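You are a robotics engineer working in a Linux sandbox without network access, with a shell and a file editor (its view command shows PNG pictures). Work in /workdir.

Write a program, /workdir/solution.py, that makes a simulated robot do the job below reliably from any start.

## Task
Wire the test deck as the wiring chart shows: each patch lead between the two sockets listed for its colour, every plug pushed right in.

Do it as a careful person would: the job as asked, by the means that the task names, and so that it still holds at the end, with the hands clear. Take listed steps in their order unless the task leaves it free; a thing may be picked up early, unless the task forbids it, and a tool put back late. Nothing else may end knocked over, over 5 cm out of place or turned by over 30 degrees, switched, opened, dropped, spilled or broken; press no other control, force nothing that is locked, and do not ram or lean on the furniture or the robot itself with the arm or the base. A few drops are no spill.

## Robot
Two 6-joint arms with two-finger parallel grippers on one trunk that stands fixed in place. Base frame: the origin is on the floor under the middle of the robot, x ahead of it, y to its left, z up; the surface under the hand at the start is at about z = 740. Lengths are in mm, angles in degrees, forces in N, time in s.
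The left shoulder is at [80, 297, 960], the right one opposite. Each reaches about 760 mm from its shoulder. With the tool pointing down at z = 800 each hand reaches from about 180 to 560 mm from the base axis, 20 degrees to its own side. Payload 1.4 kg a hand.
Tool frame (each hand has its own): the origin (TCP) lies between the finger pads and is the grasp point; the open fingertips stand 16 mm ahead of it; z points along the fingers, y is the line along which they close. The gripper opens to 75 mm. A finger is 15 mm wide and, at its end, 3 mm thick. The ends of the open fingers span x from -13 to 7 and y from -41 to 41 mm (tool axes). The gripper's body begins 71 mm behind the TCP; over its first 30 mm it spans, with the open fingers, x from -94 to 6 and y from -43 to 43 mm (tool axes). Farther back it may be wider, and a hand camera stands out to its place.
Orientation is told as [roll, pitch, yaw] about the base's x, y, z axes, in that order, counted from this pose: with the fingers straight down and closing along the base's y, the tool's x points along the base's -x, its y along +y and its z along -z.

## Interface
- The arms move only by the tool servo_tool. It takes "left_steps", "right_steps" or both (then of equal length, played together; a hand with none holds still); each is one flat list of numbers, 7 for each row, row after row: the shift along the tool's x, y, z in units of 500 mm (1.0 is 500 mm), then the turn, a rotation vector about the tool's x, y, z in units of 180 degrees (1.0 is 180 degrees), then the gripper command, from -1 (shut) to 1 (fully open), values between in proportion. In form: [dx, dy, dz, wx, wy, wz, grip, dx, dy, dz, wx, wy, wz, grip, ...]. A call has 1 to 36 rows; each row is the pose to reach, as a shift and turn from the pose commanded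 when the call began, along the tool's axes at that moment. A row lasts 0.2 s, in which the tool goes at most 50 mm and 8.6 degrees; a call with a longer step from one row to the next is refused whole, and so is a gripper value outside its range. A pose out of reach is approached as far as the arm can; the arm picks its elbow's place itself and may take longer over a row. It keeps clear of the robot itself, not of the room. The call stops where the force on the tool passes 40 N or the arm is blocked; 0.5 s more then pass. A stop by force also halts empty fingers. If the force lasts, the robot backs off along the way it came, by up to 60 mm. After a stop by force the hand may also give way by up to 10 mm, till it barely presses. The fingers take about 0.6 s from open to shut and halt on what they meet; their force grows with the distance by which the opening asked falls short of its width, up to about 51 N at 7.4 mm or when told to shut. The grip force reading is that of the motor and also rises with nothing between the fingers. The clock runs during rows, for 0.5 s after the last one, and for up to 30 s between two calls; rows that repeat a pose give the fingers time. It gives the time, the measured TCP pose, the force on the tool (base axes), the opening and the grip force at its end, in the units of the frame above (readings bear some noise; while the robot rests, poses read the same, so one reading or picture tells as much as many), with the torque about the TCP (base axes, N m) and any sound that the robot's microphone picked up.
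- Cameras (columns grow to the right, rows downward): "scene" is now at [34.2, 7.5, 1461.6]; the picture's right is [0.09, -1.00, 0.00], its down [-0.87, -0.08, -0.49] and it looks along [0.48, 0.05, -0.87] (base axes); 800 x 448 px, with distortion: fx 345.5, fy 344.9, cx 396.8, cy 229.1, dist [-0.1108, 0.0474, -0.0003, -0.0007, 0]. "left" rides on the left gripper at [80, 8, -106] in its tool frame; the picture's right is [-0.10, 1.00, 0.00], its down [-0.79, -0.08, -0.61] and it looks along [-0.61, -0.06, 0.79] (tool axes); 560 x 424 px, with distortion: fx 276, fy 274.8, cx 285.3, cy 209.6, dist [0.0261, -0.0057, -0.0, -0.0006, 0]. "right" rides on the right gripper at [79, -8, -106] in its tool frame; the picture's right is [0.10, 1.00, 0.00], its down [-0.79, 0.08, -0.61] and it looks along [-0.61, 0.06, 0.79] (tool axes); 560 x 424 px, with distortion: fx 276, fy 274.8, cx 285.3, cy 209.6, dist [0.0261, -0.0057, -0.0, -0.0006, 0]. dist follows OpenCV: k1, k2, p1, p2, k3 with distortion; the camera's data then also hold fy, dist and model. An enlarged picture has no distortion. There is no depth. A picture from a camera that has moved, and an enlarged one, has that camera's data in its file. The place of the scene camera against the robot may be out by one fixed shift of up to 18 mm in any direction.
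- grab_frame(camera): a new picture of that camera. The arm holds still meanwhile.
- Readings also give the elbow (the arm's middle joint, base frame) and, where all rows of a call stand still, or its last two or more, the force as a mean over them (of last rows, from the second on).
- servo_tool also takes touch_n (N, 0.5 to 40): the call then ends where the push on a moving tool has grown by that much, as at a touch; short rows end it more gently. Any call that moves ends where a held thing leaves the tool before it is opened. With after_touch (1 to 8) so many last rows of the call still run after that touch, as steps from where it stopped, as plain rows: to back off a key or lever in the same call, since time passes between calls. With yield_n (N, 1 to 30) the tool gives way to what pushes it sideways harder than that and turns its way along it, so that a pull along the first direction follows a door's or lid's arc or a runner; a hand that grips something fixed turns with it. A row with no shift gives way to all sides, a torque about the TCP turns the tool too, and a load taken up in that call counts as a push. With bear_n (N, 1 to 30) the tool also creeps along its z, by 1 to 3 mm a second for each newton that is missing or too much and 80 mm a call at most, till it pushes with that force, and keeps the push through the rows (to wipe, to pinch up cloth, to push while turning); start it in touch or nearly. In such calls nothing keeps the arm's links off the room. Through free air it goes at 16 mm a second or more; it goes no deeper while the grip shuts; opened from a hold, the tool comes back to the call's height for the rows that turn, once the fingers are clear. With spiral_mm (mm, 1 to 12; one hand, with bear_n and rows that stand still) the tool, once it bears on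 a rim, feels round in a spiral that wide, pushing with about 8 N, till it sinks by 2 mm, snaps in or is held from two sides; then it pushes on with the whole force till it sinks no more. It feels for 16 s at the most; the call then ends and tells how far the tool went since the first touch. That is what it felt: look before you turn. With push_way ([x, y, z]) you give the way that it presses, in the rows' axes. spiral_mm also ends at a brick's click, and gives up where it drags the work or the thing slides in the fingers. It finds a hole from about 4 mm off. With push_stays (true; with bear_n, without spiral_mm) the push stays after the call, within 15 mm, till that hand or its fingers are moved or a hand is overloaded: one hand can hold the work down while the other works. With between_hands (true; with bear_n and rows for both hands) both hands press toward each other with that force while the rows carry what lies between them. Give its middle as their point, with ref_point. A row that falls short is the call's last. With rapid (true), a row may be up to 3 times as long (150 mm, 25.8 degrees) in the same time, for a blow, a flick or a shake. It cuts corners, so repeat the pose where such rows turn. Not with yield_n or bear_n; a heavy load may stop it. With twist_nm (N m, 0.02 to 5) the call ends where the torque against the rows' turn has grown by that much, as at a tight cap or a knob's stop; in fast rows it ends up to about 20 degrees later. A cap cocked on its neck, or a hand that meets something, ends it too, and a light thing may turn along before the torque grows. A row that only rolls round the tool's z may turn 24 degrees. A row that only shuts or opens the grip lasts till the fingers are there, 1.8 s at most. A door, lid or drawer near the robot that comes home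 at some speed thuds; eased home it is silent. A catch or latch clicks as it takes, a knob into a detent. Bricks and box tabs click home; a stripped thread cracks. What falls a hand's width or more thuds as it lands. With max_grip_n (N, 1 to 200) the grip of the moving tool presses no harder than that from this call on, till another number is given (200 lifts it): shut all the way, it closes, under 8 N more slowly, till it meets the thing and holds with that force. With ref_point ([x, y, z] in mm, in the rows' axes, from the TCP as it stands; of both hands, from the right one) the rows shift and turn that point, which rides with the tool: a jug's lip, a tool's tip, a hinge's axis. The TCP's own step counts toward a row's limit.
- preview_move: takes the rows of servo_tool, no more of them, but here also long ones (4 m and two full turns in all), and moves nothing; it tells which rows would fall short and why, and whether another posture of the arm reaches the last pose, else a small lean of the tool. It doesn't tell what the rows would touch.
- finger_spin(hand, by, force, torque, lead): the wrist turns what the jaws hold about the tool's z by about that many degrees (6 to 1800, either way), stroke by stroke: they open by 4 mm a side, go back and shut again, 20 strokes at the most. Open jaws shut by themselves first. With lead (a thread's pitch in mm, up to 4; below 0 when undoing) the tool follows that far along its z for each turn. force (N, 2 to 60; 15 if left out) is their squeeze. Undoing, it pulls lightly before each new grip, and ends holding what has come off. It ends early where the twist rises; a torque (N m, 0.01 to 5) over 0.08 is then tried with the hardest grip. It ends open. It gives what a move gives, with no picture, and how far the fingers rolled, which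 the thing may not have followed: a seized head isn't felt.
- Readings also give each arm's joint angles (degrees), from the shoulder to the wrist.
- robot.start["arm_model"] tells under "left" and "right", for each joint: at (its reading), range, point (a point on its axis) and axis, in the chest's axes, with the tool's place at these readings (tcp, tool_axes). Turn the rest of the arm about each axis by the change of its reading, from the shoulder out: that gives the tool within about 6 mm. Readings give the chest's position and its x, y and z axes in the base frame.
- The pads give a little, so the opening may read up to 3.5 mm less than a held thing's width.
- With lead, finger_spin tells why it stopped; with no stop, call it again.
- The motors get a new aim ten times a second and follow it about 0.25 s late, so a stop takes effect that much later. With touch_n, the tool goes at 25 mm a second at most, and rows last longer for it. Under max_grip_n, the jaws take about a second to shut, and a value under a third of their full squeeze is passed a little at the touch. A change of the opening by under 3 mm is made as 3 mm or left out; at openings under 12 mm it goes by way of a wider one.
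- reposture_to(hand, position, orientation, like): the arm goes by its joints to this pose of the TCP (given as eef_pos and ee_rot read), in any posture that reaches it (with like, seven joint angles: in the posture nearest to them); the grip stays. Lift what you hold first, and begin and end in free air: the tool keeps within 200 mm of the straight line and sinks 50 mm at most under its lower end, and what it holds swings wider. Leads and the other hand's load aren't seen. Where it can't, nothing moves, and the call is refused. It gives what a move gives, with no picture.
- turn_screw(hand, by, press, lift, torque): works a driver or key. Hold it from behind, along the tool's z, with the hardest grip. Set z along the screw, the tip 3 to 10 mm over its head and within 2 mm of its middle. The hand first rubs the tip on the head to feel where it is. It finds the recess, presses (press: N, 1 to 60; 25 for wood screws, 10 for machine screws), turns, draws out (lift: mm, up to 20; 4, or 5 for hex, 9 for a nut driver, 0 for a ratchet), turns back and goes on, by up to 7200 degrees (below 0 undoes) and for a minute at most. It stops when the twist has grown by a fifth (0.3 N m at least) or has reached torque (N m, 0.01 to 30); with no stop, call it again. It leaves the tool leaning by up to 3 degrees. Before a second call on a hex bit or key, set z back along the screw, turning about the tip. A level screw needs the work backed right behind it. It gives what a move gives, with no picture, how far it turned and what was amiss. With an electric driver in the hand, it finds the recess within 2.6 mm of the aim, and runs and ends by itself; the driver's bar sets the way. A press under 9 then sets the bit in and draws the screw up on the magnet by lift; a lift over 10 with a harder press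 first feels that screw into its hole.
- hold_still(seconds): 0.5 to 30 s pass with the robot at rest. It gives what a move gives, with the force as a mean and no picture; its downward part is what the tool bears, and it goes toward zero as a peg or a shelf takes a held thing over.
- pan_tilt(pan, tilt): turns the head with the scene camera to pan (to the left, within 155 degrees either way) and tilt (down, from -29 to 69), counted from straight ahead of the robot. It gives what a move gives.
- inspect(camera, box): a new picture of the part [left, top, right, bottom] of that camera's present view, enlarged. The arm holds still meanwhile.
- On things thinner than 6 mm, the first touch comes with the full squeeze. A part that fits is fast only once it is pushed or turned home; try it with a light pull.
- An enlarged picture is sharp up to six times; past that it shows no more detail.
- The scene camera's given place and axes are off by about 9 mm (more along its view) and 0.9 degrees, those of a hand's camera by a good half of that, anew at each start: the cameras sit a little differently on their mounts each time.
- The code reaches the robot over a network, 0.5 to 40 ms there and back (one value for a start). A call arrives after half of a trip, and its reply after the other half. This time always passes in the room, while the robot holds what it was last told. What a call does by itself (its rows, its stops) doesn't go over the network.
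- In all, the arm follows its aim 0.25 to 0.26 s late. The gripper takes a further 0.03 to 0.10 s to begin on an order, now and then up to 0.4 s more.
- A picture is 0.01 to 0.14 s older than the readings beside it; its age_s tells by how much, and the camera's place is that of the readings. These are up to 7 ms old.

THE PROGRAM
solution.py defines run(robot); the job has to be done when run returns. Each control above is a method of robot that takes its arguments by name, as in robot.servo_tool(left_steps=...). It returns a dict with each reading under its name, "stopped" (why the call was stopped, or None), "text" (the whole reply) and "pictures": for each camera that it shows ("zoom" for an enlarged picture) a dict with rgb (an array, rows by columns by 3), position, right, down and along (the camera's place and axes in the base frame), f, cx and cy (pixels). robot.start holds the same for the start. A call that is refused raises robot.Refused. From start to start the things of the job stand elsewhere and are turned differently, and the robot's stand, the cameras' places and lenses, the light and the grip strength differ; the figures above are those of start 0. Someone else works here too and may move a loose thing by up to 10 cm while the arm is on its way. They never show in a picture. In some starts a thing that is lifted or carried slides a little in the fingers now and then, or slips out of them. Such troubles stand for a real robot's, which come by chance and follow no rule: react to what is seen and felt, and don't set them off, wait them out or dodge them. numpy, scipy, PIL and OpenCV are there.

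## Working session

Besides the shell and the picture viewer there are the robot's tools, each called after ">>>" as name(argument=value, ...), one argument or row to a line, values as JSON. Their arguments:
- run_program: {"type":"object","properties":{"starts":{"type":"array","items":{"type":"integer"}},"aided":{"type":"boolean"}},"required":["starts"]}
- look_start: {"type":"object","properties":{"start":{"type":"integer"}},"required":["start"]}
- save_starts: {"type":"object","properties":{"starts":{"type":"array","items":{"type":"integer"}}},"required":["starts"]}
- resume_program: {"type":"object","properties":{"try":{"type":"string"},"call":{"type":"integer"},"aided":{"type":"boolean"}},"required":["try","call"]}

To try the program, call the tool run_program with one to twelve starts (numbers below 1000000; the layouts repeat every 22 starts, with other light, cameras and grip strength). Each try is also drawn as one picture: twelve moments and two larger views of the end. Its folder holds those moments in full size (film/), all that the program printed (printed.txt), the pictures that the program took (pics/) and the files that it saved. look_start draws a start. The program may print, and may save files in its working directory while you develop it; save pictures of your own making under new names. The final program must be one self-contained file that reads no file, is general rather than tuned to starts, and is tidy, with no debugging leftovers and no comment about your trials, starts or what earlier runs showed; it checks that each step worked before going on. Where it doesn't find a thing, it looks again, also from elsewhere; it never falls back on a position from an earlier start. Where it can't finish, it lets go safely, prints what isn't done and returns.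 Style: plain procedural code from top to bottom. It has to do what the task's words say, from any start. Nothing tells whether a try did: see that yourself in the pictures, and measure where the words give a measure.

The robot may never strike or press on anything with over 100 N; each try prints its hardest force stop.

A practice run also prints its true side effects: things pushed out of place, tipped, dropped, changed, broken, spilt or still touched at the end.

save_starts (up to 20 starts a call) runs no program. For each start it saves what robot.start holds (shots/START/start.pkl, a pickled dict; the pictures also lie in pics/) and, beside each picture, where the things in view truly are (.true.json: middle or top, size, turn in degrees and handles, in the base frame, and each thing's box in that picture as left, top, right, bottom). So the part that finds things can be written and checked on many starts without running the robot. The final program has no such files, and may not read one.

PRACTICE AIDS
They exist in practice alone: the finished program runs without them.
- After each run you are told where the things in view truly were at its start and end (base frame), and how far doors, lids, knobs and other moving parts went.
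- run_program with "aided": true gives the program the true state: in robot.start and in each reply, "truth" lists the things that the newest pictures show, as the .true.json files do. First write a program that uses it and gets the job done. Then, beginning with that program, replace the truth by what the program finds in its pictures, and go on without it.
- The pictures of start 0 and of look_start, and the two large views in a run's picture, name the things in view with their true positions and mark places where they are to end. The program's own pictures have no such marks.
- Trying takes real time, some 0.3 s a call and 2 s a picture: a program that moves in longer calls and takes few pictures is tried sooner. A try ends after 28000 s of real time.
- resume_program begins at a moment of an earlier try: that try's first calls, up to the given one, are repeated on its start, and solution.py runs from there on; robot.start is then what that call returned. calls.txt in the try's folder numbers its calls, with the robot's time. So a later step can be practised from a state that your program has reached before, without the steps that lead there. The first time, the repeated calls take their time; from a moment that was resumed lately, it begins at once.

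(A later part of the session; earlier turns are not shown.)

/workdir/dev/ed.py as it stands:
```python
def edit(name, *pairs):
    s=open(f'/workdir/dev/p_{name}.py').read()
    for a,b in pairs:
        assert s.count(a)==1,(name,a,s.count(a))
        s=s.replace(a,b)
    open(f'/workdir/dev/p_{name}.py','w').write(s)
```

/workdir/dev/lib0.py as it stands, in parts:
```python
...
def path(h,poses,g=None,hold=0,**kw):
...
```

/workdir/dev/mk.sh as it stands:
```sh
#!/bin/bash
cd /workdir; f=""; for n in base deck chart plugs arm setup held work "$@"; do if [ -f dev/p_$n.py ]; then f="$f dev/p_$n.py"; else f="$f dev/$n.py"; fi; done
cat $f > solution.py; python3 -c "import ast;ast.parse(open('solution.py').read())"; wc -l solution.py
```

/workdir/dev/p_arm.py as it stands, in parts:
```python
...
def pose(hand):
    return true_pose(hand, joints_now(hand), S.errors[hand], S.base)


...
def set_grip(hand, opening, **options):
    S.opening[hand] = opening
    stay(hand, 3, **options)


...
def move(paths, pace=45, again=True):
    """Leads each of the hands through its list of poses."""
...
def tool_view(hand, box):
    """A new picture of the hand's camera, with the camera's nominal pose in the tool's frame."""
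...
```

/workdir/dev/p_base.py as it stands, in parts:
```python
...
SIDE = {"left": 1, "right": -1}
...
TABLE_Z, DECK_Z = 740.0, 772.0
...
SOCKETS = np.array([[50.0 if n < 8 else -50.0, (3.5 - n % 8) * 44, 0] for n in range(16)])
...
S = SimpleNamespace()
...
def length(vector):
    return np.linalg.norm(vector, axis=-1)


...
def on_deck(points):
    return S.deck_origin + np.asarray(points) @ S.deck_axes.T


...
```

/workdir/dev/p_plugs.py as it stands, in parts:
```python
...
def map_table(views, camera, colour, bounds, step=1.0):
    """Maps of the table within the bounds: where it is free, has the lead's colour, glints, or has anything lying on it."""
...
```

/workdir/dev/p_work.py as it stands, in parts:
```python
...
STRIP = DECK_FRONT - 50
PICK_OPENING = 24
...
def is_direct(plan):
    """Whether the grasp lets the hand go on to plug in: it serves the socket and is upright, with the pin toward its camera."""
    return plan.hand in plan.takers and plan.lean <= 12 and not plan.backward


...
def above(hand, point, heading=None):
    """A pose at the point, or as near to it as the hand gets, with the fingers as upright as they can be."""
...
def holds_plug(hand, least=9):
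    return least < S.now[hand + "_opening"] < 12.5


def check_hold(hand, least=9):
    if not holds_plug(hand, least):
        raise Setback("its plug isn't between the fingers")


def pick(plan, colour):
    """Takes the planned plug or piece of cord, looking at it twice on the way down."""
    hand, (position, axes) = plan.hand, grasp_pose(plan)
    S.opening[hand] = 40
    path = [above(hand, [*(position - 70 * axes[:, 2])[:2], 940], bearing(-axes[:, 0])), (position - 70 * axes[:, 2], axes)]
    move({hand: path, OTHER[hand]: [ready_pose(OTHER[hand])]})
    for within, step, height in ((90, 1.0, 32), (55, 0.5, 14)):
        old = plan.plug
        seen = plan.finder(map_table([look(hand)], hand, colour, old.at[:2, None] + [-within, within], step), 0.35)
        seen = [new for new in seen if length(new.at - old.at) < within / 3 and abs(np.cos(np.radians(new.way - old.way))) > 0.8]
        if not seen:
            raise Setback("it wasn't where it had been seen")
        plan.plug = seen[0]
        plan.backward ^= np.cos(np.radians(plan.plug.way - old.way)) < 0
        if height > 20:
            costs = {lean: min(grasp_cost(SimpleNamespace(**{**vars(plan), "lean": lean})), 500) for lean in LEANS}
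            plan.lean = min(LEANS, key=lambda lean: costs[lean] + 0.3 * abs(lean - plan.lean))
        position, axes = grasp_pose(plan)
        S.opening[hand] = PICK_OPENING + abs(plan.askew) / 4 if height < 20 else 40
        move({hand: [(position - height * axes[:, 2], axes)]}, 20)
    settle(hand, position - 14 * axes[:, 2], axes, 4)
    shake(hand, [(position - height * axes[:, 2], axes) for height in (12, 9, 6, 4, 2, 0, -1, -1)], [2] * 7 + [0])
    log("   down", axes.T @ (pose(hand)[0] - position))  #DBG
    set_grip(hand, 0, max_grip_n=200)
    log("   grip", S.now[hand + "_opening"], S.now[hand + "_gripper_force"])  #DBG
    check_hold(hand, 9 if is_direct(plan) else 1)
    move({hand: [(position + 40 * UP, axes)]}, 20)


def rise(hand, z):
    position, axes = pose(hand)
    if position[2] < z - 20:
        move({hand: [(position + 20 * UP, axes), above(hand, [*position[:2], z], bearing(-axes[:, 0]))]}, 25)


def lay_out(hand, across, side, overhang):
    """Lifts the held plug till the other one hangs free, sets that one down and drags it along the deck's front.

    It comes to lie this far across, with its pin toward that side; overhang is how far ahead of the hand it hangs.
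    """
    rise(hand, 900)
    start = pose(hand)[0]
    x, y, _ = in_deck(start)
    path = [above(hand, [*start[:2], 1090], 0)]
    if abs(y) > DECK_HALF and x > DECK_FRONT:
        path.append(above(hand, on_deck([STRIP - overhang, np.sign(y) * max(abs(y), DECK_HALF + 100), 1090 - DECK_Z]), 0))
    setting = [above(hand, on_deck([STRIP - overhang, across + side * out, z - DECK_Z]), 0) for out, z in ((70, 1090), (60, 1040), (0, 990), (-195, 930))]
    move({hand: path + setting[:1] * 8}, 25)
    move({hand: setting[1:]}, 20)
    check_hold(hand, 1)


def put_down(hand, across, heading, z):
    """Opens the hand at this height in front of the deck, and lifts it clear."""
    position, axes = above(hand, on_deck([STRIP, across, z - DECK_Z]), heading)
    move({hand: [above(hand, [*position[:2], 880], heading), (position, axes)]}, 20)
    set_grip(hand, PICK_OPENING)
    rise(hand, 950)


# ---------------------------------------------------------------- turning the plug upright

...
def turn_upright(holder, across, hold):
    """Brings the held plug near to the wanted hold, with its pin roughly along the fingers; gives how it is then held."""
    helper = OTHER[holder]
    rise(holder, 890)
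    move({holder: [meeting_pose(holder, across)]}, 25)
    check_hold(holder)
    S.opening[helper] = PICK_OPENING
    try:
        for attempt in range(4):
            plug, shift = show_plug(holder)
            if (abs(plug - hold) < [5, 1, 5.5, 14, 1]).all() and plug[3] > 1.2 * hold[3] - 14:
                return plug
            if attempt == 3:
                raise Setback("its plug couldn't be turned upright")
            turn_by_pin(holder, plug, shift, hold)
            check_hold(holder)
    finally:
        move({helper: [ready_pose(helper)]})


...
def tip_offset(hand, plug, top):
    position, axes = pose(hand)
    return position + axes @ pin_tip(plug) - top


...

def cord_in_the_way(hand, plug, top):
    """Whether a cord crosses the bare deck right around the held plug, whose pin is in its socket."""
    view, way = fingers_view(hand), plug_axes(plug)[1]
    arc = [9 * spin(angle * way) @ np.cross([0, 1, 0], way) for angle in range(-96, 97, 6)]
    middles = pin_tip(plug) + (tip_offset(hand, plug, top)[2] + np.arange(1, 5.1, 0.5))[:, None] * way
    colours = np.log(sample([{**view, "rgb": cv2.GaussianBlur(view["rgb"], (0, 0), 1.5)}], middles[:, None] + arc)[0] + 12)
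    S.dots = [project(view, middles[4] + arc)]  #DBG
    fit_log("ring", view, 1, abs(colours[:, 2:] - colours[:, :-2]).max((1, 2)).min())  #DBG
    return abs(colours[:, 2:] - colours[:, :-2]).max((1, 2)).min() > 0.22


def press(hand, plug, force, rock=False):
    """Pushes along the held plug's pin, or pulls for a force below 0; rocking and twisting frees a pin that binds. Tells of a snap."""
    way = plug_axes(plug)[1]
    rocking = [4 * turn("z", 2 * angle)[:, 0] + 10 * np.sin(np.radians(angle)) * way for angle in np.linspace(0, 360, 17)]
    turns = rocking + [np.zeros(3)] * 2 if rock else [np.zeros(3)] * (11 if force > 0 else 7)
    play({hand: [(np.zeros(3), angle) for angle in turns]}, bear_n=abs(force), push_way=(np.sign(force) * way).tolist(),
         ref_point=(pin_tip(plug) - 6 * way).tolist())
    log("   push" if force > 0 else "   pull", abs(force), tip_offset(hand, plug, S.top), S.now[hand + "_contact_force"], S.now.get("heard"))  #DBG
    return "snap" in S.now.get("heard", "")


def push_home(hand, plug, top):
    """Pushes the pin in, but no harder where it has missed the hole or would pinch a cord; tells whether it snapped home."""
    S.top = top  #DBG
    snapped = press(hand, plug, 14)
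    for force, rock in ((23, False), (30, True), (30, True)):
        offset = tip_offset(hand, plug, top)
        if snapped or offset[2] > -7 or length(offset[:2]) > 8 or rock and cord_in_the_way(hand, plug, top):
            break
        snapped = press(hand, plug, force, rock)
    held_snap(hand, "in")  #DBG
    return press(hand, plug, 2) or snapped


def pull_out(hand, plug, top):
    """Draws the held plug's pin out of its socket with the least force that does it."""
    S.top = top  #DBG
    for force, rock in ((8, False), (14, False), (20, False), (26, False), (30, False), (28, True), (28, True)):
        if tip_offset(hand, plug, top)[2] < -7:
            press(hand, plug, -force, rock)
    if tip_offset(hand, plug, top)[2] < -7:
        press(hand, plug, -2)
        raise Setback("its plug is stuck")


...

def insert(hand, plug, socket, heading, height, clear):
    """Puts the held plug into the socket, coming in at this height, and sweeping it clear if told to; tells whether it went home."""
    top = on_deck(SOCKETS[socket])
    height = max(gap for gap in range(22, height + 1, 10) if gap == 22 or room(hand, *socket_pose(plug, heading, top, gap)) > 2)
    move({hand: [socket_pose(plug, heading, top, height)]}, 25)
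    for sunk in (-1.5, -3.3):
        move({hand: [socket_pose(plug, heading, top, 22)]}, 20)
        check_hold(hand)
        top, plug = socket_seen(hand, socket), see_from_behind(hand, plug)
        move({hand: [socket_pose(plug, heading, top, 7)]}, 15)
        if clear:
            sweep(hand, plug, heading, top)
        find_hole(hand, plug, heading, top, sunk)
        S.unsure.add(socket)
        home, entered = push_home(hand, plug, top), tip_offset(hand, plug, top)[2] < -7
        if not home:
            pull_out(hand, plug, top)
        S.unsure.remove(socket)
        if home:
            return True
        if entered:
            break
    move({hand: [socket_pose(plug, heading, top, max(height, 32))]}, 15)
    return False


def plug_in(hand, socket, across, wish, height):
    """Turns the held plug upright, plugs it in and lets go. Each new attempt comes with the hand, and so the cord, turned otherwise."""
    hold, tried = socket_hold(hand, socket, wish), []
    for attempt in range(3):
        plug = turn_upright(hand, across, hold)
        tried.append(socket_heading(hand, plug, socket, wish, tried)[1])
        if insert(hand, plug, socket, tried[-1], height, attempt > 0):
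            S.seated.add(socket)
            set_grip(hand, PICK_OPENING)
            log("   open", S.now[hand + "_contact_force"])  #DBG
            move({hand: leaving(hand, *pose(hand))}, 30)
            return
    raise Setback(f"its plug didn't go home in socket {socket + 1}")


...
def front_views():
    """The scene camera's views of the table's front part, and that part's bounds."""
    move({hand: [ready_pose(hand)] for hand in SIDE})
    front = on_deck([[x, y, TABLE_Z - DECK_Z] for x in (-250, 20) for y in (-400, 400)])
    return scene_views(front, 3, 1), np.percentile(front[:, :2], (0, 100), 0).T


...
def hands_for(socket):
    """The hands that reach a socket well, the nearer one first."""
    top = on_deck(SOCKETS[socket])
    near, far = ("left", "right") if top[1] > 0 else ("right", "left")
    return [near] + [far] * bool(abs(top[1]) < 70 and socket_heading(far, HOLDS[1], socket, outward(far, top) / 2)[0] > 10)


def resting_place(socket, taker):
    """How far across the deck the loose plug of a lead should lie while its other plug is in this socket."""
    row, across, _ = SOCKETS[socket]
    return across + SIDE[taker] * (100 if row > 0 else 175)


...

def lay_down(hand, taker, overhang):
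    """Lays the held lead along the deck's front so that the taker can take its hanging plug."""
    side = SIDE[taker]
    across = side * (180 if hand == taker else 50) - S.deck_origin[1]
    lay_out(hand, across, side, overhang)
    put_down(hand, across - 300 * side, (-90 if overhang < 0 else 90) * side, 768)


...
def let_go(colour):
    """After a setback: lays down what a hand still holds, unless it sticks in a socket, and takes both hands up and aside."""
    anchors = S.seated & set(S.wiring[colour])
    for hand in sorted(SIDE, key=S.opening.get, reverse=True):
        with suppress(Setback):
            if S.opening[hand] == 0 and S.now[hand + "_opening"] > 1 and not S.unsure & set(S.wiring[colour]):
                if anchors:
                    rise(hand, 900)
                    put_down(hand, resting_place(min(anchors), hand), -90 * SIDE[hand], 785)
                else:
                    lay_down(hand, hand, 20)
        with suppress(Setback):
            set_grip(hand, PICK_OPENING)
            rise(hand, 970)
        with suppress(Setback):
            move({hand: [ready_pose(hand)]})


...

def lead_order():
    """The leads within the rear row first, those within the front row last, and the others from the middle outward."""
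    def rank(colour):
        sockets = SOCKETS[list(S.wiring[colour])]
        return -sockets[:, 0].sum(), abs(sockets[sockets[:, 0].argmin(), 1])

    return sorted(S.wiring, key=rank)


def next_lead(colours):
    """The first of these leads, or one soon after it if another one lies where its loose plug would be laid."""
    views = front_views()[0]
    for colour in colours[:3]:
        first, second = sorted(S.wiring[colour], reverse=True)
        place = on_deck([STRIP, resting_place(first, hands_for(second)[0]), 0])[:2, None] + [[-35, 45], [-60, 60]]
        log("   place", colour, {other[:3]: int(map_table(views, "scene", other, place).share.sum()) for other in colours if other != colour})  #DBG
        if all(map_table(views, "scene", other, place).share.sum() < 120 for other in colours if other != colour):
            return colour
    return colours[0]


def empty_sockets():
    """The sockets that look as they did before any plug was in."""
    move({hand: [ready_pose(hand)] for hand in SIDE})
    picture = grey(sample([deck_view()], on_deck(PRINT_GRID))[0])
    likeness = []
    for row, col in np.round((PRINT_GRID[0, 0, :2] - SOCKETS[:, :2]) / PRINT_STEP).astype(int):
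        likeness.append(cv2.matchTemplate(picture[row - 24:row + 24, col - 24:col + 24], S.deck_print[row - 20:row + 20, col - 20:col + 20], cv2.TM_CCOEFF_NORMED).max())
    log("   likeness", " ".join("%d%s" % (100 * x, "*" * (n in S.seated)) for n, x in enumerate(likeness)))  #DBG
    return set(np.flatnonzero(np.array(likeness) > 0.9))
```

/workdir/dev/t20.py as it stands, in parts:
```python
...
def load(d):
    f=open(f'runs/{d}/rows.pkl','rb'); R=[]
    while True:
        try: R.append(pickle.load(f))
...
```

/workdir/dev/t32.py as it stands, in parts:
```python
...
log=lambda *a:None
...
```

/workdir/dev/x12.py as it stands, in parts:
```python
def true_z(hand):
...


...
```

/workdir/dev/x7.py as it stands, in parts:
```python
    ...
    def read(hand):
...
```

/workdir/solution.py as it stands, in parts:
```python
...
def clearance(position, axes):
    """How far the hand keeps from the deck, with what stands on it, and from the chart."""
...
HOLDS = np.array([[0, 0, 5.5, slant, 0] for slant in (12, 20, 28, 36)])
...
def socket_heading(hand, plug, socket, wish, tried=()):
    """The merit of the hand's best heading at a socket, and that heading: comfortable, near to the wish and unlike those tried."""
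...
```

>>> resume_program(
  try="032_start49",
  call=135,
  aided=true,
)

```text
start 49: the program ran to its end; ended at 204 s after 7 calls; force stops 0; side effects: pc purple lead is still touched; picture: runs/035_start49/film.png
truly, at the start (base frame, mm): blue patch lead middle [467.0, 446.0, 743.0]; blue banana plug middle [368.0, 469.0, 746.0], turned -72.0 degrees; blue banana plug middle [384.0, 419.0, 746.0], turned -72.0 degrees; red patch lead middle [368.0, 227.0, 743.0]; red banana plug middle [272.0, 247.0, 746.0], turned -89.0 degrees; red banana plug middle [273.0, 195.0, 746.0], turned -89.0 degrees; white patch lead middle [401.0, -236.0, 743.0]; white banana plug middle [302.0, -249.0, 746.0], turned -67.0 degrees; white banana plug middle [322.0, -297.0, 746.0], turned -67.0 degrees; yellow patch lead middle [476.0, -408.0, 743.0]; yellow banana plug middle [408.0, -336.0, 746.0], turned -121.0 degrees; yellow banana plug middle [381.0, -380.0, 746.0], turned -121.0 degrees; purple patch lead middle [731.0, 336.0, 743.0]; purple banana plug middle [650.0, 392.0, 746.0], turned -110.0 degrees; purple banana plug middle [632.0, 344.0, 746.0], turned -110.0 degrees; black patch lead middle [631.0, 313.0, 743.0]
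truly, at the end (base frame, mm): blue patch lead middle [467.0, 446.0, 743.0]; blue banana plug middle [368.0, 469.0, 746.0], turned -72.0 degrees; blue banana plug middle [384.0, 419.0, 746.0], turned -72.0 degrees; red patch lead middle [350.0, 223.0, 743.0]; red banana plug middle [268.0, 178.0, 746.0], turned -54.0 degrees; red banana plug middle [271.0, 165.0, 746.0], turned -65.0 degrees; white patch lead middle [400.0, -233.0, 743.0]; white banana plug middle [301.0, -242.0, 746.0], turned -65.0 degrees; white banana plug middle [322.0, -297.0, 746.0], turned -67.0 degrees; yellow patch lead middle [476.0, -408.0, 743.0]; yellow banana plug middle [408.0, -336.0, 746.0], turned -121.0 degrees; yellow banana plug middle [381.0, -380.0, 746.0], turned -121.0 degrees; purple patch lead middle [387.0, -99.0, 786.0]; purple banana plug middle [301.0, -171.0, 747.0], turned -12.0 degrees; purple banana plug middle [475.0, -95.0, 781.0], turned -147.0 degrees; black patch lead middle [632.0, 313.0, 743.0]
49 135 purple 0.3 (785.0, 2) r10:(781.0, 2)! ('un', (781.0, 2), None) ('open', None, (781.0, 1))
```

```bash
cd /workdir; sed -i 's/^STAGES = .*/STAGES = [(10, True), (23, False), (14, True), (26, False), (20, True), (30, True)]/' dev/x12.py; dev/mk.sh dbg x12
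```

```text
1524 solution.py
```

>>> resume_program(
  try="032_start64",
  call=840,
  aided=true,
)

```text
start 64: the program ran to its end; ended at 1464 s after 17 calls; force stops 1, the hardest at 43 N; side effects: pc white lead is still touched; picture: runs/036_start64/film.png
truly, at the start (base frame, mm): blue patch lead middle [457.0, 419.0, 743.0]; blue banana plug middle [359.0, 402.0, 746.0], turned -65.0 degrees; blue banana plug middle [381.0, 355.0, 746.0], turned -65.0 degrees; red patch lead middle [419.0, 223.0, 743.0]; red banana plug middle [334.0, 224.0, 746.0], turned -95.0 degrees; red banana plug middle [330.0, 172.0, 746.0], turned -95.0 degrees; white patch lead middle [427.0, -278.0, 743.0]; white banana plug middle [346.0, -220.0, 746.0], turned -111.0 degrees; white banana plug middle [328.0, -269.0, 746.0], turned -111.0 degrees; yellow patch lead middle [525.0, -344.0, 743.0]; yellow banana plug middle [435.0, -332.0, 746.0], turned -57.0 degrees; yellow banana plug middle [463.0, -374.0, 746.0], turned -58.0 degrees; purple patch lead middle [725.0, 419.0, 743.0]; purple banana plug middle [628.0, 444.0, 746.0], turned -89.0 degrees; black patch lead middle [689.0, 316.0, 743.0]; black banana plug middle [591.0, 301.0, 746.0], turned -66.0 degrees
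truly, at the end (base frame, mm): blue patch lead middle [278.0, 154.0, 743.0]; blue banana plug middle [326.0, 14.0, 746.0], turned 19.0 degrees; blue banana plug middle [339.0, 284.0, 748.0], turned 149.0 degrees; red patch lead middle [398.0, 122.0, 764.0]; red banana plug middle [450.0, 56.0, 779.0], turned -34.0 degrees; red banana plug middle [370.0, 247.0, 746.0], turned 157.0 degrees; white patch lead middle [556.0, -160.0, 766.0]; white banana plug middle [454.0, -186.0, 746.0], turned 106.0 degrees; white banana plug middle [491.0, -102.0, 779.0], turned -110.0 degrees; yellow patch lead middle [478.0, -48.0, 791.0]; yellow banana plug middle [557.0, 3.0, 779.0], turned 169.0 degrees; yellow banana plug middle [425.0, -51.0, 781.0], turned -117.0 degrees; purple patch lead middle [505.0, -44.0, 793.0]; purple banana plug middle [525.0, 37.0, 781.0], turned 4.0 degrees; purple banana plug middle [525.0, -95.0, 781.0], turned -61.0 degrees; black patch lead middle [689.0, 316.0, 743.0]
64 843 blue 35.8 None r10:None s23:None r14:None s26:None r20:None r30:None ('un', None, None) ('open', None, None)
```

```bash
cd /workdir; grep -n -i "force\b\|stopp\|blocked\|passed" runs/032_start*/trace.txt | cut -c1-250 | head; for x in "44 146 152" "47 250 257" "49 228 238" "52 384 391"; do set -- $x; echo == $1; awk -F'[# ]' -v a=$2 -v b=$3 '$2>=a && $2<=b' runs/032_start$1/trace.txt | grep '^#' | cut -c1-150; done; grep -h "thud" runs/032_start*/trace.txt | cut -c1-140
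```

```text
runs/032_start47/trace.txt:1757:#1411 t2358.9 r4665 l n10 settle p[361.1 284.4 780. ] e[-13.5  -0.4 -25.8] F[-0.1 -0.1  2.1] op23.6 gf0  stopped in row 4 (left hand): the force on the tool passed its limit at 40 N (the readings are from after the  
runs/032_start50/trace.txt:1456:#1182 t1987.9 r4145 l n25 put_down p[287.6 258.4 788.9] e[  0.6  -0.7 -90.3] F[ 0.7 -0.5  0.2] op0.0 gf28  stopped in row 25 (left hand): the held thing left the tool; the commanded pose is now the measured one 
runs/032_start51/trace.txt:294:#250 t380.9 r603 l n19 push_home p[391.2 -38.5 801.7] e[-2.1 -9.  31.4] F[-0.1 -0.4 -1.3] op11.1 gf58 {'bear_n': 30, 'ref_point': [1.6404946546715986, -0.32547593562716487, 38.851228299462804]} stopped in row 5 (left ha
== 44
#146 t199.3 r311 r n10 turn_by_pin p[340.5 119.7 918.8] e[ 33.  -64.7  67.9] F[-3.  -0.1 -0.4] op10.9 gf51   
#148 t200.4 r314 l n3 set_grip p[344.3 161.7 936. ] e[-61.9   4.5  23.3] F[ 0.4 -1.7  0. ] op1.9 gf51 {'max_grip_n': 200}  
#149 t201.8 r317 r n3 set_grip p[341.3 119.  918.7] e[ 33.1 -64.6  67.7] F[-2.8 -1.   0. ] op24.0 gf0   
#150 t203.1 r319 r n4 turn_by_pin p[355.5  72.  934.4] e[ 31.9 -64.2  68. ] F[ 0.9  0.9 -1.5] op24.0 gf0   
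#151 t207.0 r327 r n17 turn_upright p[ 332.2 -391.2  978. ] e[ 0.2 -0.3  0.1] F[ 0.9 -0.1 -0.6] op24.0 gf0   
#152 t208.1 r329 r n3 set_grip p[ 332.3 -391.3  978. ] e[ 0.2 -0.4  0.1] F[-0.2  0.1 -0.2] op24.0 gf0   
== 47
#251 t368.1 r622 r n3 pick p[ 294.8 -164.7  786.4] e[ 0.3  0.3 28.1] F[0.2 0.1 1.1] op39.7 gf0   
#253 t369.2 r625 r n2 pick p[ 297.5 -165.   768.5] e[-0.1  0.4 28.2] F[ 1.  -0.7  0.5] op23.6 gf0   
#254 t371.7 r628 r n10 settle p[ 296.3 -162.4  769.2] e[-0.1  0.3 28.1] F[-1.2 -0.9 -0.1] op23.6 gf0   
#255 t373.8 r632 r n8 pick p[ 298.  -161.9  767.3] e[ 0.8  0.3 28.1] F[-0.3 -0.5 10.2] op23.6 gf0   
#256 t375.1 r634 r n3 set_grip p[ 297.1 -163.3  767.5] e[ 0.6  0.8 28. ] F[-0.9 -0.5 10.1] op0.0 gf40 {'max_grip_n': 200}  
#257 t376.2 r636 l n3 set_grip p[329.9 389.5 980.2] e[-0.   0.1  0.3] F[-2.   1.  -0.5] op23.6 gf0   
== 49
#228 t340.0 r529 l n4 pick p[285.1 194.3 787. ] e[   0.1    6.1 -144.1] F[0.4 0.  1.1] op39.7 gf0   
#230 t341.0 r531 l n2 pick p[283.5 191.8 769.1] e[  -0.4    6.  -144.3] F[ 0.1 -1.3  1.7] op23.5 gf0   
#231 t343.5 r534 l n10 settle p[285.4 190.2 769.6] e[  -0.     6.2 -144.1] F[-0.1 -0.6  0.1] op23.5 gf0   
#232 t345.6 r539 l n8 pick p[291.8 189.2 760.9] e[   0.4    7.  -144.2] F[-0.8 -1.2  7.6] op23.5 gf0   
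#233 t346.9 r543 l n3 set_grip p[296.  187.7 761.8] e[   1.4    7.5 -144. ] F[ 0.1 -1.6  4.4] op1.6 gf58 {'max_grip_n': 200}  
#234 t348.0 r546 l n3 pick p[285.6 193.2 796.8] e[  -0.5    5.4 -143.8] F[ 0.7 -1.1 -0.8] op1.6 gf58   
#235 t349.7 r550 l n6 rise p[284.4 192.1 900.4] e[  -0.6   -0.7 -125.3] F[-0.2 -0.2  0.1] op1.6 gf58   
#236 t355.7 r562 l n27 lay_out p[ 285.4  250.  1091.4] e[ -7.  -29.3   2. ] F[ 0.8 -0.5  0.9] op0.8 gf58   
#237 t360.2 r571 l n20 lay_out p[284.5 -14.2 929.9] e[-0.1  0.3  0.1] F[-1.5  2.4 -1.2] op0.8 gf58   
#238 t361.3 r574 r n3 set_grip p[ 328.4 -388.3  979.6] e[0.4 0.6 0. ] F[-0.7  0.5 -0.4] op23.8 gf0   
== 52
#385 t618.8 r985 l n3 pick p[322.6 247.8 787.7] e[ 0.1 -0.2 14. ] F[ 0.4 -1.2  1.8] op40.4 gf0   
#387 t619.8 r988 l n2 pick p[322.8 247.  769.3] e[-0.2  0.1 11.9] F[0.5 1.2 1.5] op24.4 gf0   
#388 t622.4 r992 l n10 settle p[323.6 247.6 769.7] e[-0.  -0.  12.5] F[0.8 0.3 0. ] op24.4 gf0   
#389 t624.5 r995 l n8 pick p[325.  247.  765.9] e[ 0.3 -0.1 11.8] F[-0.1  0.4  8.6] op24.5 gf0   
#390 t625.8 r998 l n3 set_grip p[331.1 246.  761.2] e[-0.5 -1.3 11.8] F[ 0.4 -1.1  1.1] op0.3 gf51 {'max_grip_n': 200}  
#391 t627.0 r1000 r n3 set_grip p[ 328.4 -388.4  979.4] e[0.1 0.6 0.3] F[ 0.1 -0.2  0.6] op23.9 gf0   
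#511 t809.5 r1382 r n10 rise p[ 252.5 -249.8  950.9] e[-0.3 -0.3 90.5] F[-0.1 -0.2 -1. ] op23.7 gf0   thud, thud
#1398 t2346.4 r4639 l n13 let_go p[320.1 397.1 991. ] e[3.  2.6 0.4] F[-2.2 -1.7 -1.6] op23.6 gf0   thud
#240 t363.5 r578 l n3 set_grip p[285.  -15.3 930.1] e[-0.1  0.2  0. ] F[-1.5  1.3 -1.1] op23.8 gf0   thud
```

```bash
cd /workdir; cat dev/ed.py; cat > /tmp/e1.py <<'E'
import sys,re; sys.path.insert(0,'/workdir/dev')
from ed import edit
src=open('/workdir/dev/p_work.py').read()
ring=src[src.index('def cord_in_the_way'):src.index('def press(')]
push=src[src.index('def push_home'):src.index('def pull_out')]
order=src[src.index('def lead_order'):src.index('def empty_sockets')]
put=src[src.index('def put_down'):src.index('# ---------------------------------------------------------------- turning')]
edit('work',
(ring,''),
(push,'''def push_home(hand, plug, top, firm):
    """Pushes the pin in, unless it has missed the hole, and tells whether it snapped home.

    Light rocking frees a pin that binds. A cord that is caught under the plug gives way only to firm rocking.
    """
    S.top = top  #DBG
    snapped = press(hand, plug, 14)
    for force, rock in [(23, False), (10, True), (23, False), (14, True), (27, False), (20, True)] + [(30, True)] * 2 * firm:
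        offset = tip_offset(hand, plug, top)
        if snapped or offset[2] > -7 or length(offset[:2]) > 8:
            break
        if rock: true_z(hand, "stage")  #DBG
        snapped = press(hand, plug, force, rock)
    if not snapped: true_z(hand, "stuck")  #DBG
    return press(hand, plug, 2) or snapped


'''),
('def insert(hand, plug, socket, heading, height, clear):\n    """Puts the held plug into the socket, coming in at this height, and sweeping it clear if told to; tells whether it went home."""',
 'def insert(hand, plug, socket, heading, height, attempt):\n    """Puts the held plug into the socket, coming in at this height; tells whether it went home."""'),
('        if clear:\n','        if attempt:\n'),
('push_home(hand, plug, top), tip','push_home(hand, plug, top, attempt == 3), tip'),
('''    for attempt in range(3):
        plug = turn_upright(hand, across, hold)''','''    for attempt in range(4):
        plug = turn_upright(hand, across, hold)'''),
('height, attempt > 0):','height, attempt):'),
('''            log("   open", S.now[hand + "_contact_force"])  #DBG
''','''            log("   open", S.now[hand + "_contact_force"])  #DBG
            true_z(hand, "seat")  #DBG
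'''),
(put,'''def put_down(hand, across, heading, z, drag=0):
    """Opens the hand at this height in front of the deck and lifts it clear. It comes down from drag mm farther to the left."""
    way = (drag, 880), (drag / 3, z), (0, z)
    move({hand: [above(hand, on_deck([STRIP, across + aside, height - DECK_Z]), heading) for aside, height in way]}, 20)
    set_grip(hand, PICK_OPENING)
    rise(hand, 950)


'''),
('''def lay_down(hand, taker, overhang):
    """Lays the held lead along the deck's front so that the taker can take its hanging plug."""''','''def lay_down(hand, taker, overhang, z=768):
    """Lays the held lead along the deck's front for the taker, and stretches it so that no slack hangs over the table's edge."""'''),
('put_down(hand, across - 300 * side, (-90 if overhang < 0 else 90) * side, 768)','put_down(hand, across - 335 * side, (-90 if overhang < 0 else 90) * side, z, 85 * side)'),
('lay_down(hand, hand, 20)','lay_down(hand, hand, 20, 792)'),
('-90 * SIDE[hand], 785)','-90 * SIDE[hand], 792)'),
('S.now[hand + "_opening"] > 1 and','holds_plug(hand, 0.5) and'),
('check_hold(hand, 9 if is_direct(plan) else 1)','check_hold(hand, 9 if is_direct(plan) else 0.5)'),
('    check_hold(hand, 1)\n','    check_hold(hand, 0.5)\n'),
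('return across + SIDE[taker] * (100 if row > 0 else 175)','return np.clip(across + SIDE[taker] * (100 if row > 0 else 175), -285, 285)'),
(order,'''def lead_order():
    """The leads within the rear row first and those within the front row last.

    The others go side by side from the outside inward, since a lead's slack comes to lie outward of its rear socket.
    """
    def rank(colour):
        sockets = SOCKETS[list(S.wiring[colour])]
        across = sockets[sockets[:, 0].argmax(), 1]
        return -sockets[:, 0].sum(), across < 0, -abs(across)

    return sorted(S.wiring, key=rank)


def next_lead(colours):
    """The first of these leads, or one soon after it if another one lies where its loose plug would be laid."""
    views = front_views()[0]
    for colour in colours[:3]:
        first, second = sorted(S.wiring[colour], reverse=True)
        place = on_deck([STRIP, resting_place(first, hands_for(second)[0]), 0])[:2, None] + [[-35, 45], [-50, 50]]
        log("   place", colour, {other[:3]: int(map_table(views, "scene", other, place).share.sum()) for other in colours if other != colour})  #DBG
        if all(map_table(views, "scene", other, place).share.sum() < 200 for other in colours if other != colour):
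            return colour
    return colours[0]


'''))
open('/workdir/dev/p_dbg.py','a').write('''def true_z(hand, tag):
    v = tool_view(hand, [200, 92, 380, 227])
    cv2.imwrite("%s_%04d_%s.jpg" % (tag, S.robot.n, S.colour), v["rgb"][:, :, ::-1])
    p = pose(hand)[0]
    t = sorted((length(np.array(t["centre"]) - p), t["centre"][2], t.get("tilt")) for t in S.truth or [] if t["name"] == S.colour + " banana plug")
    log("   " + tag, "#%d" % S.robot.n, *(t[0][1:] if t and t[0][0] < 60 else (-1, -1)))
''')
E
python3 /tmp/e1.py; dev/mk.sh dbg run; cat dev/sm.py; sed -n 1,30p dev/t32.py
```

```text
def edit(name, *pairs):
    s=open(f'/workdir/dev/p_{name}.py').read()
    for a,b in pairs:
        assert s.count(a)==1,(name,a,s.count(a))
        s=s.replace(a,b)
    open(f'/workdir/dev/p_{name}.py','w').write(s)
1524 solution.py
import sys,re,glob
num=lambda l:[float(x) for x in re.findall(r'-?\d+\.?\d*',l)]
# one line per step
args=[a for a in sys.argv[1:] if not a.startswith('-')]; only='-b' in sys.argv
for d in sorted(sum([glob.glob(f'runs/{a}*') for a in args],[])):
    out=[];cur='';head='';n_ok=0
    for l in open(f'{d}/log.txt'):
        if l.startswith('calls'): head=' '.join(l.split()[4:]).replace('772. ]','')
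        elif re.match(r'[a-z]+ t=',l):
            if cur: out.append(cur)
            w=l.split(); n=num(l.split('cost')[-1])
            cur=f'{w[0][:3]} {w[2]} '+('UNPLUG' if 'UNPLUG' in l else f'{w[3][0]}{w[4]}{"" if w[5]=="0" else "r"+w[5]}{"b" if w[6]=="True" else ""}{"" if w[7]=="True" else "X"}{"C" if "cords" in l else ""} c{n[0]:.0f}({n[1]:.0f},{n[2]:.0f},w{n[3]:.0f})')
        elif l.startswith('   side'): n=num(l); cur+=f' |{n[1]:.0f},{n[2]:.0f},{n[3]:.0f}'+(f'q{n[4]*100:.0f}' if n[4]<.38 else '')
        elif l.startswith('   pin'): cur+=' p%.1f'%num(l)[0]
        elif l.startswith('   regrip'): cur+=' RG'
        elif l.startswith('   aim'): cur+=' %d>'%num(l)[3]
        elif l.startswith('   socket') and num(l)[0]<4: cur+=' m%d'%num(l)[0]
        elif l.startswith('   ring'): cur+='C' if num(l)[1]>.22 else ''
        elif l.startswith('   feel'): cur+='f'
        elif l.startswith('   pull'): cur+='^'
        elif l.startswith('   push') and not l.startswith('   push 2 '): cur+='!' if 'snap' in l else '.'
        elif l.startswith('SETBACK'): cur+=' SB'+' '.join(l.split()[2:])[:48]
        elif l.startswith('END'): head+=' '+' '.join(l.split()[2:])
    out.append(cur)
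    keep=[c for c in out if not only or 'SB' in c or 'UNPLUG' in c or c.count('>')>1 or c.count('|')>2 or 'RG' in c]
    print('==',d[5:],head,f'steps {len(out)}'); print('\n'.join(keep))
import glob,re,time
src=open('solution.py').read(); exec(src)
log=lambda *a:None
num=lambda l:[float(x) for x in re.findall(r'-?\d+\.?\d*',l)]
for d in sorted(glob.glob('runs/031*')):
    st=pickle.load(open(sorted(glob.glob(d+'/st_*'))[0],'rb')); vars(S).update(st); S.failed=[]
    t=time.time(); out=[]
    for n in range(16):
        hs=hands_for(n); o=''
        for h in hs:
            wish=(60 if n<8 else 35)*SIDE[h]; hold=socket_hold(h,n,wish); m,hd=socket_heading(h,hold,n,wish)
            sp=min(room(h,*socket_pose(hold-[0,0,0,3,0],hd,on_deck(SOCKETS[n])+[2,0,0],g)) for g in (-16,32))
            o+='%s%d/%d%s'%(h[0],hold[3],hd,'(%d)'%sp if sp<7 else '')
        out.append(f'{n+1}:{o}')
    print(d[-2:])
    L=open(d+'/log.txt').read().split('\n'); seated=None
    for i,l in enumerate(L):
        if 'UNPLUG' in l:
            c=l.split()[0]; n=int(l.split()[2][1:]); m=re.search(r'(\d\.\d+) (-?\d+),(-?\d+) w(-?\d+) c([\d.]+)',L[i-1])
            if not m: print('    ',c,n,'none'); continue
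            sc,x,y,w,cr=map(float,m.groups())
            f=max([f for f in glob.glob(d+f'/st_{c}_*') if int(f.split('_')[-1][:-4])<=n],key=lambda f:int(f.split('_')[-1][:-4]))
            se=pickle.load(open(f,'rb'))['seated']; second=[s for s in S.wiring[c] if s not in se][0]
            p=SimpleNamespace(at=np.array([x,y,746.]),way=w,crowd=cr); plan=plan_pick([p],hands_for(second),1e3)
            print('    ',c,n,sc,in_deck(p.at)[:2].round(),'x',x,'w',w,cr,'->',plan and (plan.hand,plan.lean,plan.roll,plan.askew,plan.backward,round(grasp_cost(plan))))
```

```bash
cd /workdir; python3 - <<'E'
import sys; sys.path.insert(0,'/workdir/dev')
from ed import edit
edit('work',('holds_plug(hand, 0.5) and','S.now[hand + "_opening"] > 0.5 and'))
E
dev/mk.sh dbg run; sed -i "s/        elif l.startswith('   feel')/        elif l.startswith('   seat') or l.startswith('   stuck'): cur+='(%s%d)'%(l[3:5],num(l)[1]-781) if num(l)[1]!=781 else ''\n&/" dev/sm.py
cat > dev/t33.py <<'E'
import glob,re,time
src=open('solution.py').read(); exec(src)
log=lambda *a:None
for d in sorted(glob.glob('runs/03[12]*')):
    st=pickle.load(open(sorted(glob.glob(d+'/st_*'))[0],'rb')); vars(S).update(st); S.failed=[]
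    out=[]
    for hand,taker in product(SIDE,SIDE):
        side=SIDE[taker]; across=side * (180 if hand == taker else 50) - S.deck_origin[1]
        for aside,h in ((85,880),(0,768)):
            want=on_deck([STRIP, across-335*side+aside*side, h-DECK_Z]); p,a=above(hand,want,90*side)
            out.append('%s%s:%d/%d/c%d'%(hand[0],taker[0],length(p-want),np.degrees(np.arccos(-a[2,2])),clearance(p,a)))
    print(d[-2:],S.deck_origin[:2].round(),*out)
print(lead_order())
for n,h,w in ((0,'left',60),(8,'left',35),(7,'right',-60),(15,'right',-35)):
    tried=[]
    for a in range(4): tried.append(socket_heading(h,HOLDS[0],n,w,tried)[1])
    print(n+1,tried)
E
python3 dev/t33.py
```

```text
1524 solution.py
34 [438.  62.] ll:0/0/c63 ll:0/0/c29 lr:0/0/c62 lr:0/0/c23 rl:0/0/c71 rl:0/0/c72 rr:0/0/c63 rr:0/0/c10
35 [432. -38.] ll:0/0/c63 ll:0/0/c10 lr:0/0/c62 lr:0/0/c60 rl:0/0/c62 rl:0/0/c30 rr:0/0/c63 rr:0/0/c14
36 [429.  34.] ll:0/0/c63 ll:0/0/c10 lr:0/0/c62 lr:0/0/c33 rl:0/0/c63 rl:0/0/c54 rr:0/0/c63 rr:0/0/c10
37 [367. -28.] ll:0/0/c65 ll:0/0/c10 lr:0/0/c63 lr:0/0/c48 rl:0/0/c62 rl:0/0/c32 rr:0/0/c64 rr:0/10/c13
38 [373. -87.] ll:0/0/c64 ll:0/0/c10 lr:0/0/c90 lr:0/0/c97 rl:0/0/c62 rl:0/0/c24 rr:0/0/c64 rr:0/10/c25
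40 [432.  48.] ll:0/0/c63 ll:0/0/c21 lr:0/0/c62 lr:0/0/c23 rl:0/0/c70 rl:0/0/c67 rr:0/0/c63 rr:0/0/c10
41 [470.  90.] ll:0/0/c63 ll:0/0/c37 lr:0/0/c62 lr:0/0/c23 rl:0/0/c90 rl:0/0/c100 rr:0/0/c63 rr:0/10/c16
42 [480.  24.] ll:0/0/c63 ll:0/10/c16 lr:0/0/c62 lr:0/0/c32 rl:0/0/c62 rl:0/0/c44 rr:0/0/c63 rr:0/0/c11
43 [433.  18.] ll:0/0/c63 ll:0/0/c10 lr:0/0/c62 lr:0/0/c34 rl:0/0/c62 rl:0/0/c39 rr:0/0/c63 rr:0/0/c10
44 [434. 126.] ll:0/0/c63 ll:0/0/c31 lr:0/0/c62 lr:0/0/c23 rl:0/0/c120 rl:0/0/c136 rr:0/0/c63 rr:0/0/c10
45 [439.  27.] ll:0/0/c63 ll:0/0/c10 lr:0/0/c62 lr:0/0/c33 rl:0/0/c63 rl:0/0/c47 rr:0/0/c63 rr:0/0/c10
46 [390.  71.] ll:0/0/c64 ll:0/0/c29 lr:0/0/c62 lr:0/0/c24 rl:0/0/c80 rl:0/0/c81 rr:0/0/c64 rr:0/0/c10
47 [436.  83.] ll:0/0/c63 ll:0/10/c34 lr:0/0/c62 lr:0/0/c24 rl:0/0/c90 rl:0/0/c94 rr:0/0/c63 rr:0/0/c10
48 [402.  46.] ll:0/0/c64 ll:0/0/c22 lr:0/0/c62 lr:0/0/c24 rl:0/0/c70 rl:0/0/c67 rr:0/0/c64 rr:0/0/c10
49 [423.  15.] ll:0/0/c63 ll:0/0/c10 lr:0/0/c62 lr:0/0/c34 rl:0/0/c62 rl:0/0/c36 rr:0/0/c63 rr:0/0/c10
50 [427. -67.] ll:0/0/c64 ll:0/10/c14 lr:0/0/c76 lr:0/0/c76 rl:0/0/c62 rl:0/0/c23 rr:0/0/c63 rr:0/0/c30
51 [ 450. -100.] ll:0/0/c63 ll:0/0/c10 lr:0/0/c92 lr:0/0/c109 rl:0/0/c62 rl:0/0/c23 rr:0/0/c63 rr:0/0/c35
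52 [418. -12.] ll:0/0/c64 ll:0/10/c14 lr:0/0/c62 lr:0/0/c34 rl:0/0/c62 rl:0/0/c33 rr:0/0/c63 rr:0/0/c10
59 [382. -16.] ll:0/0/c64 ll:0/0/c10 lr:0/0/c62 lr:0/0/c35 rl:0/0/c62 rl:0/0/c32 rr:0/0/c64 rr:0/10/c13
64 [474. -11.] ll:0/0/c63 ll:0/0/c11 lr:0/0/c62 lr:0/0/c34 rl:0/0/c62 rl:0/0/c33 rr:0/0/c63 rr:0/10/c16
['purple', 'black', 'red', 'white', 'blue', 'green', 'yellow', 'orange']
1 [60, 10, 80, -40]
9 [40, -10, 80, -60]
8 [-60, -10, 40, -70]
16 [-30, 20, -70, 70]
```

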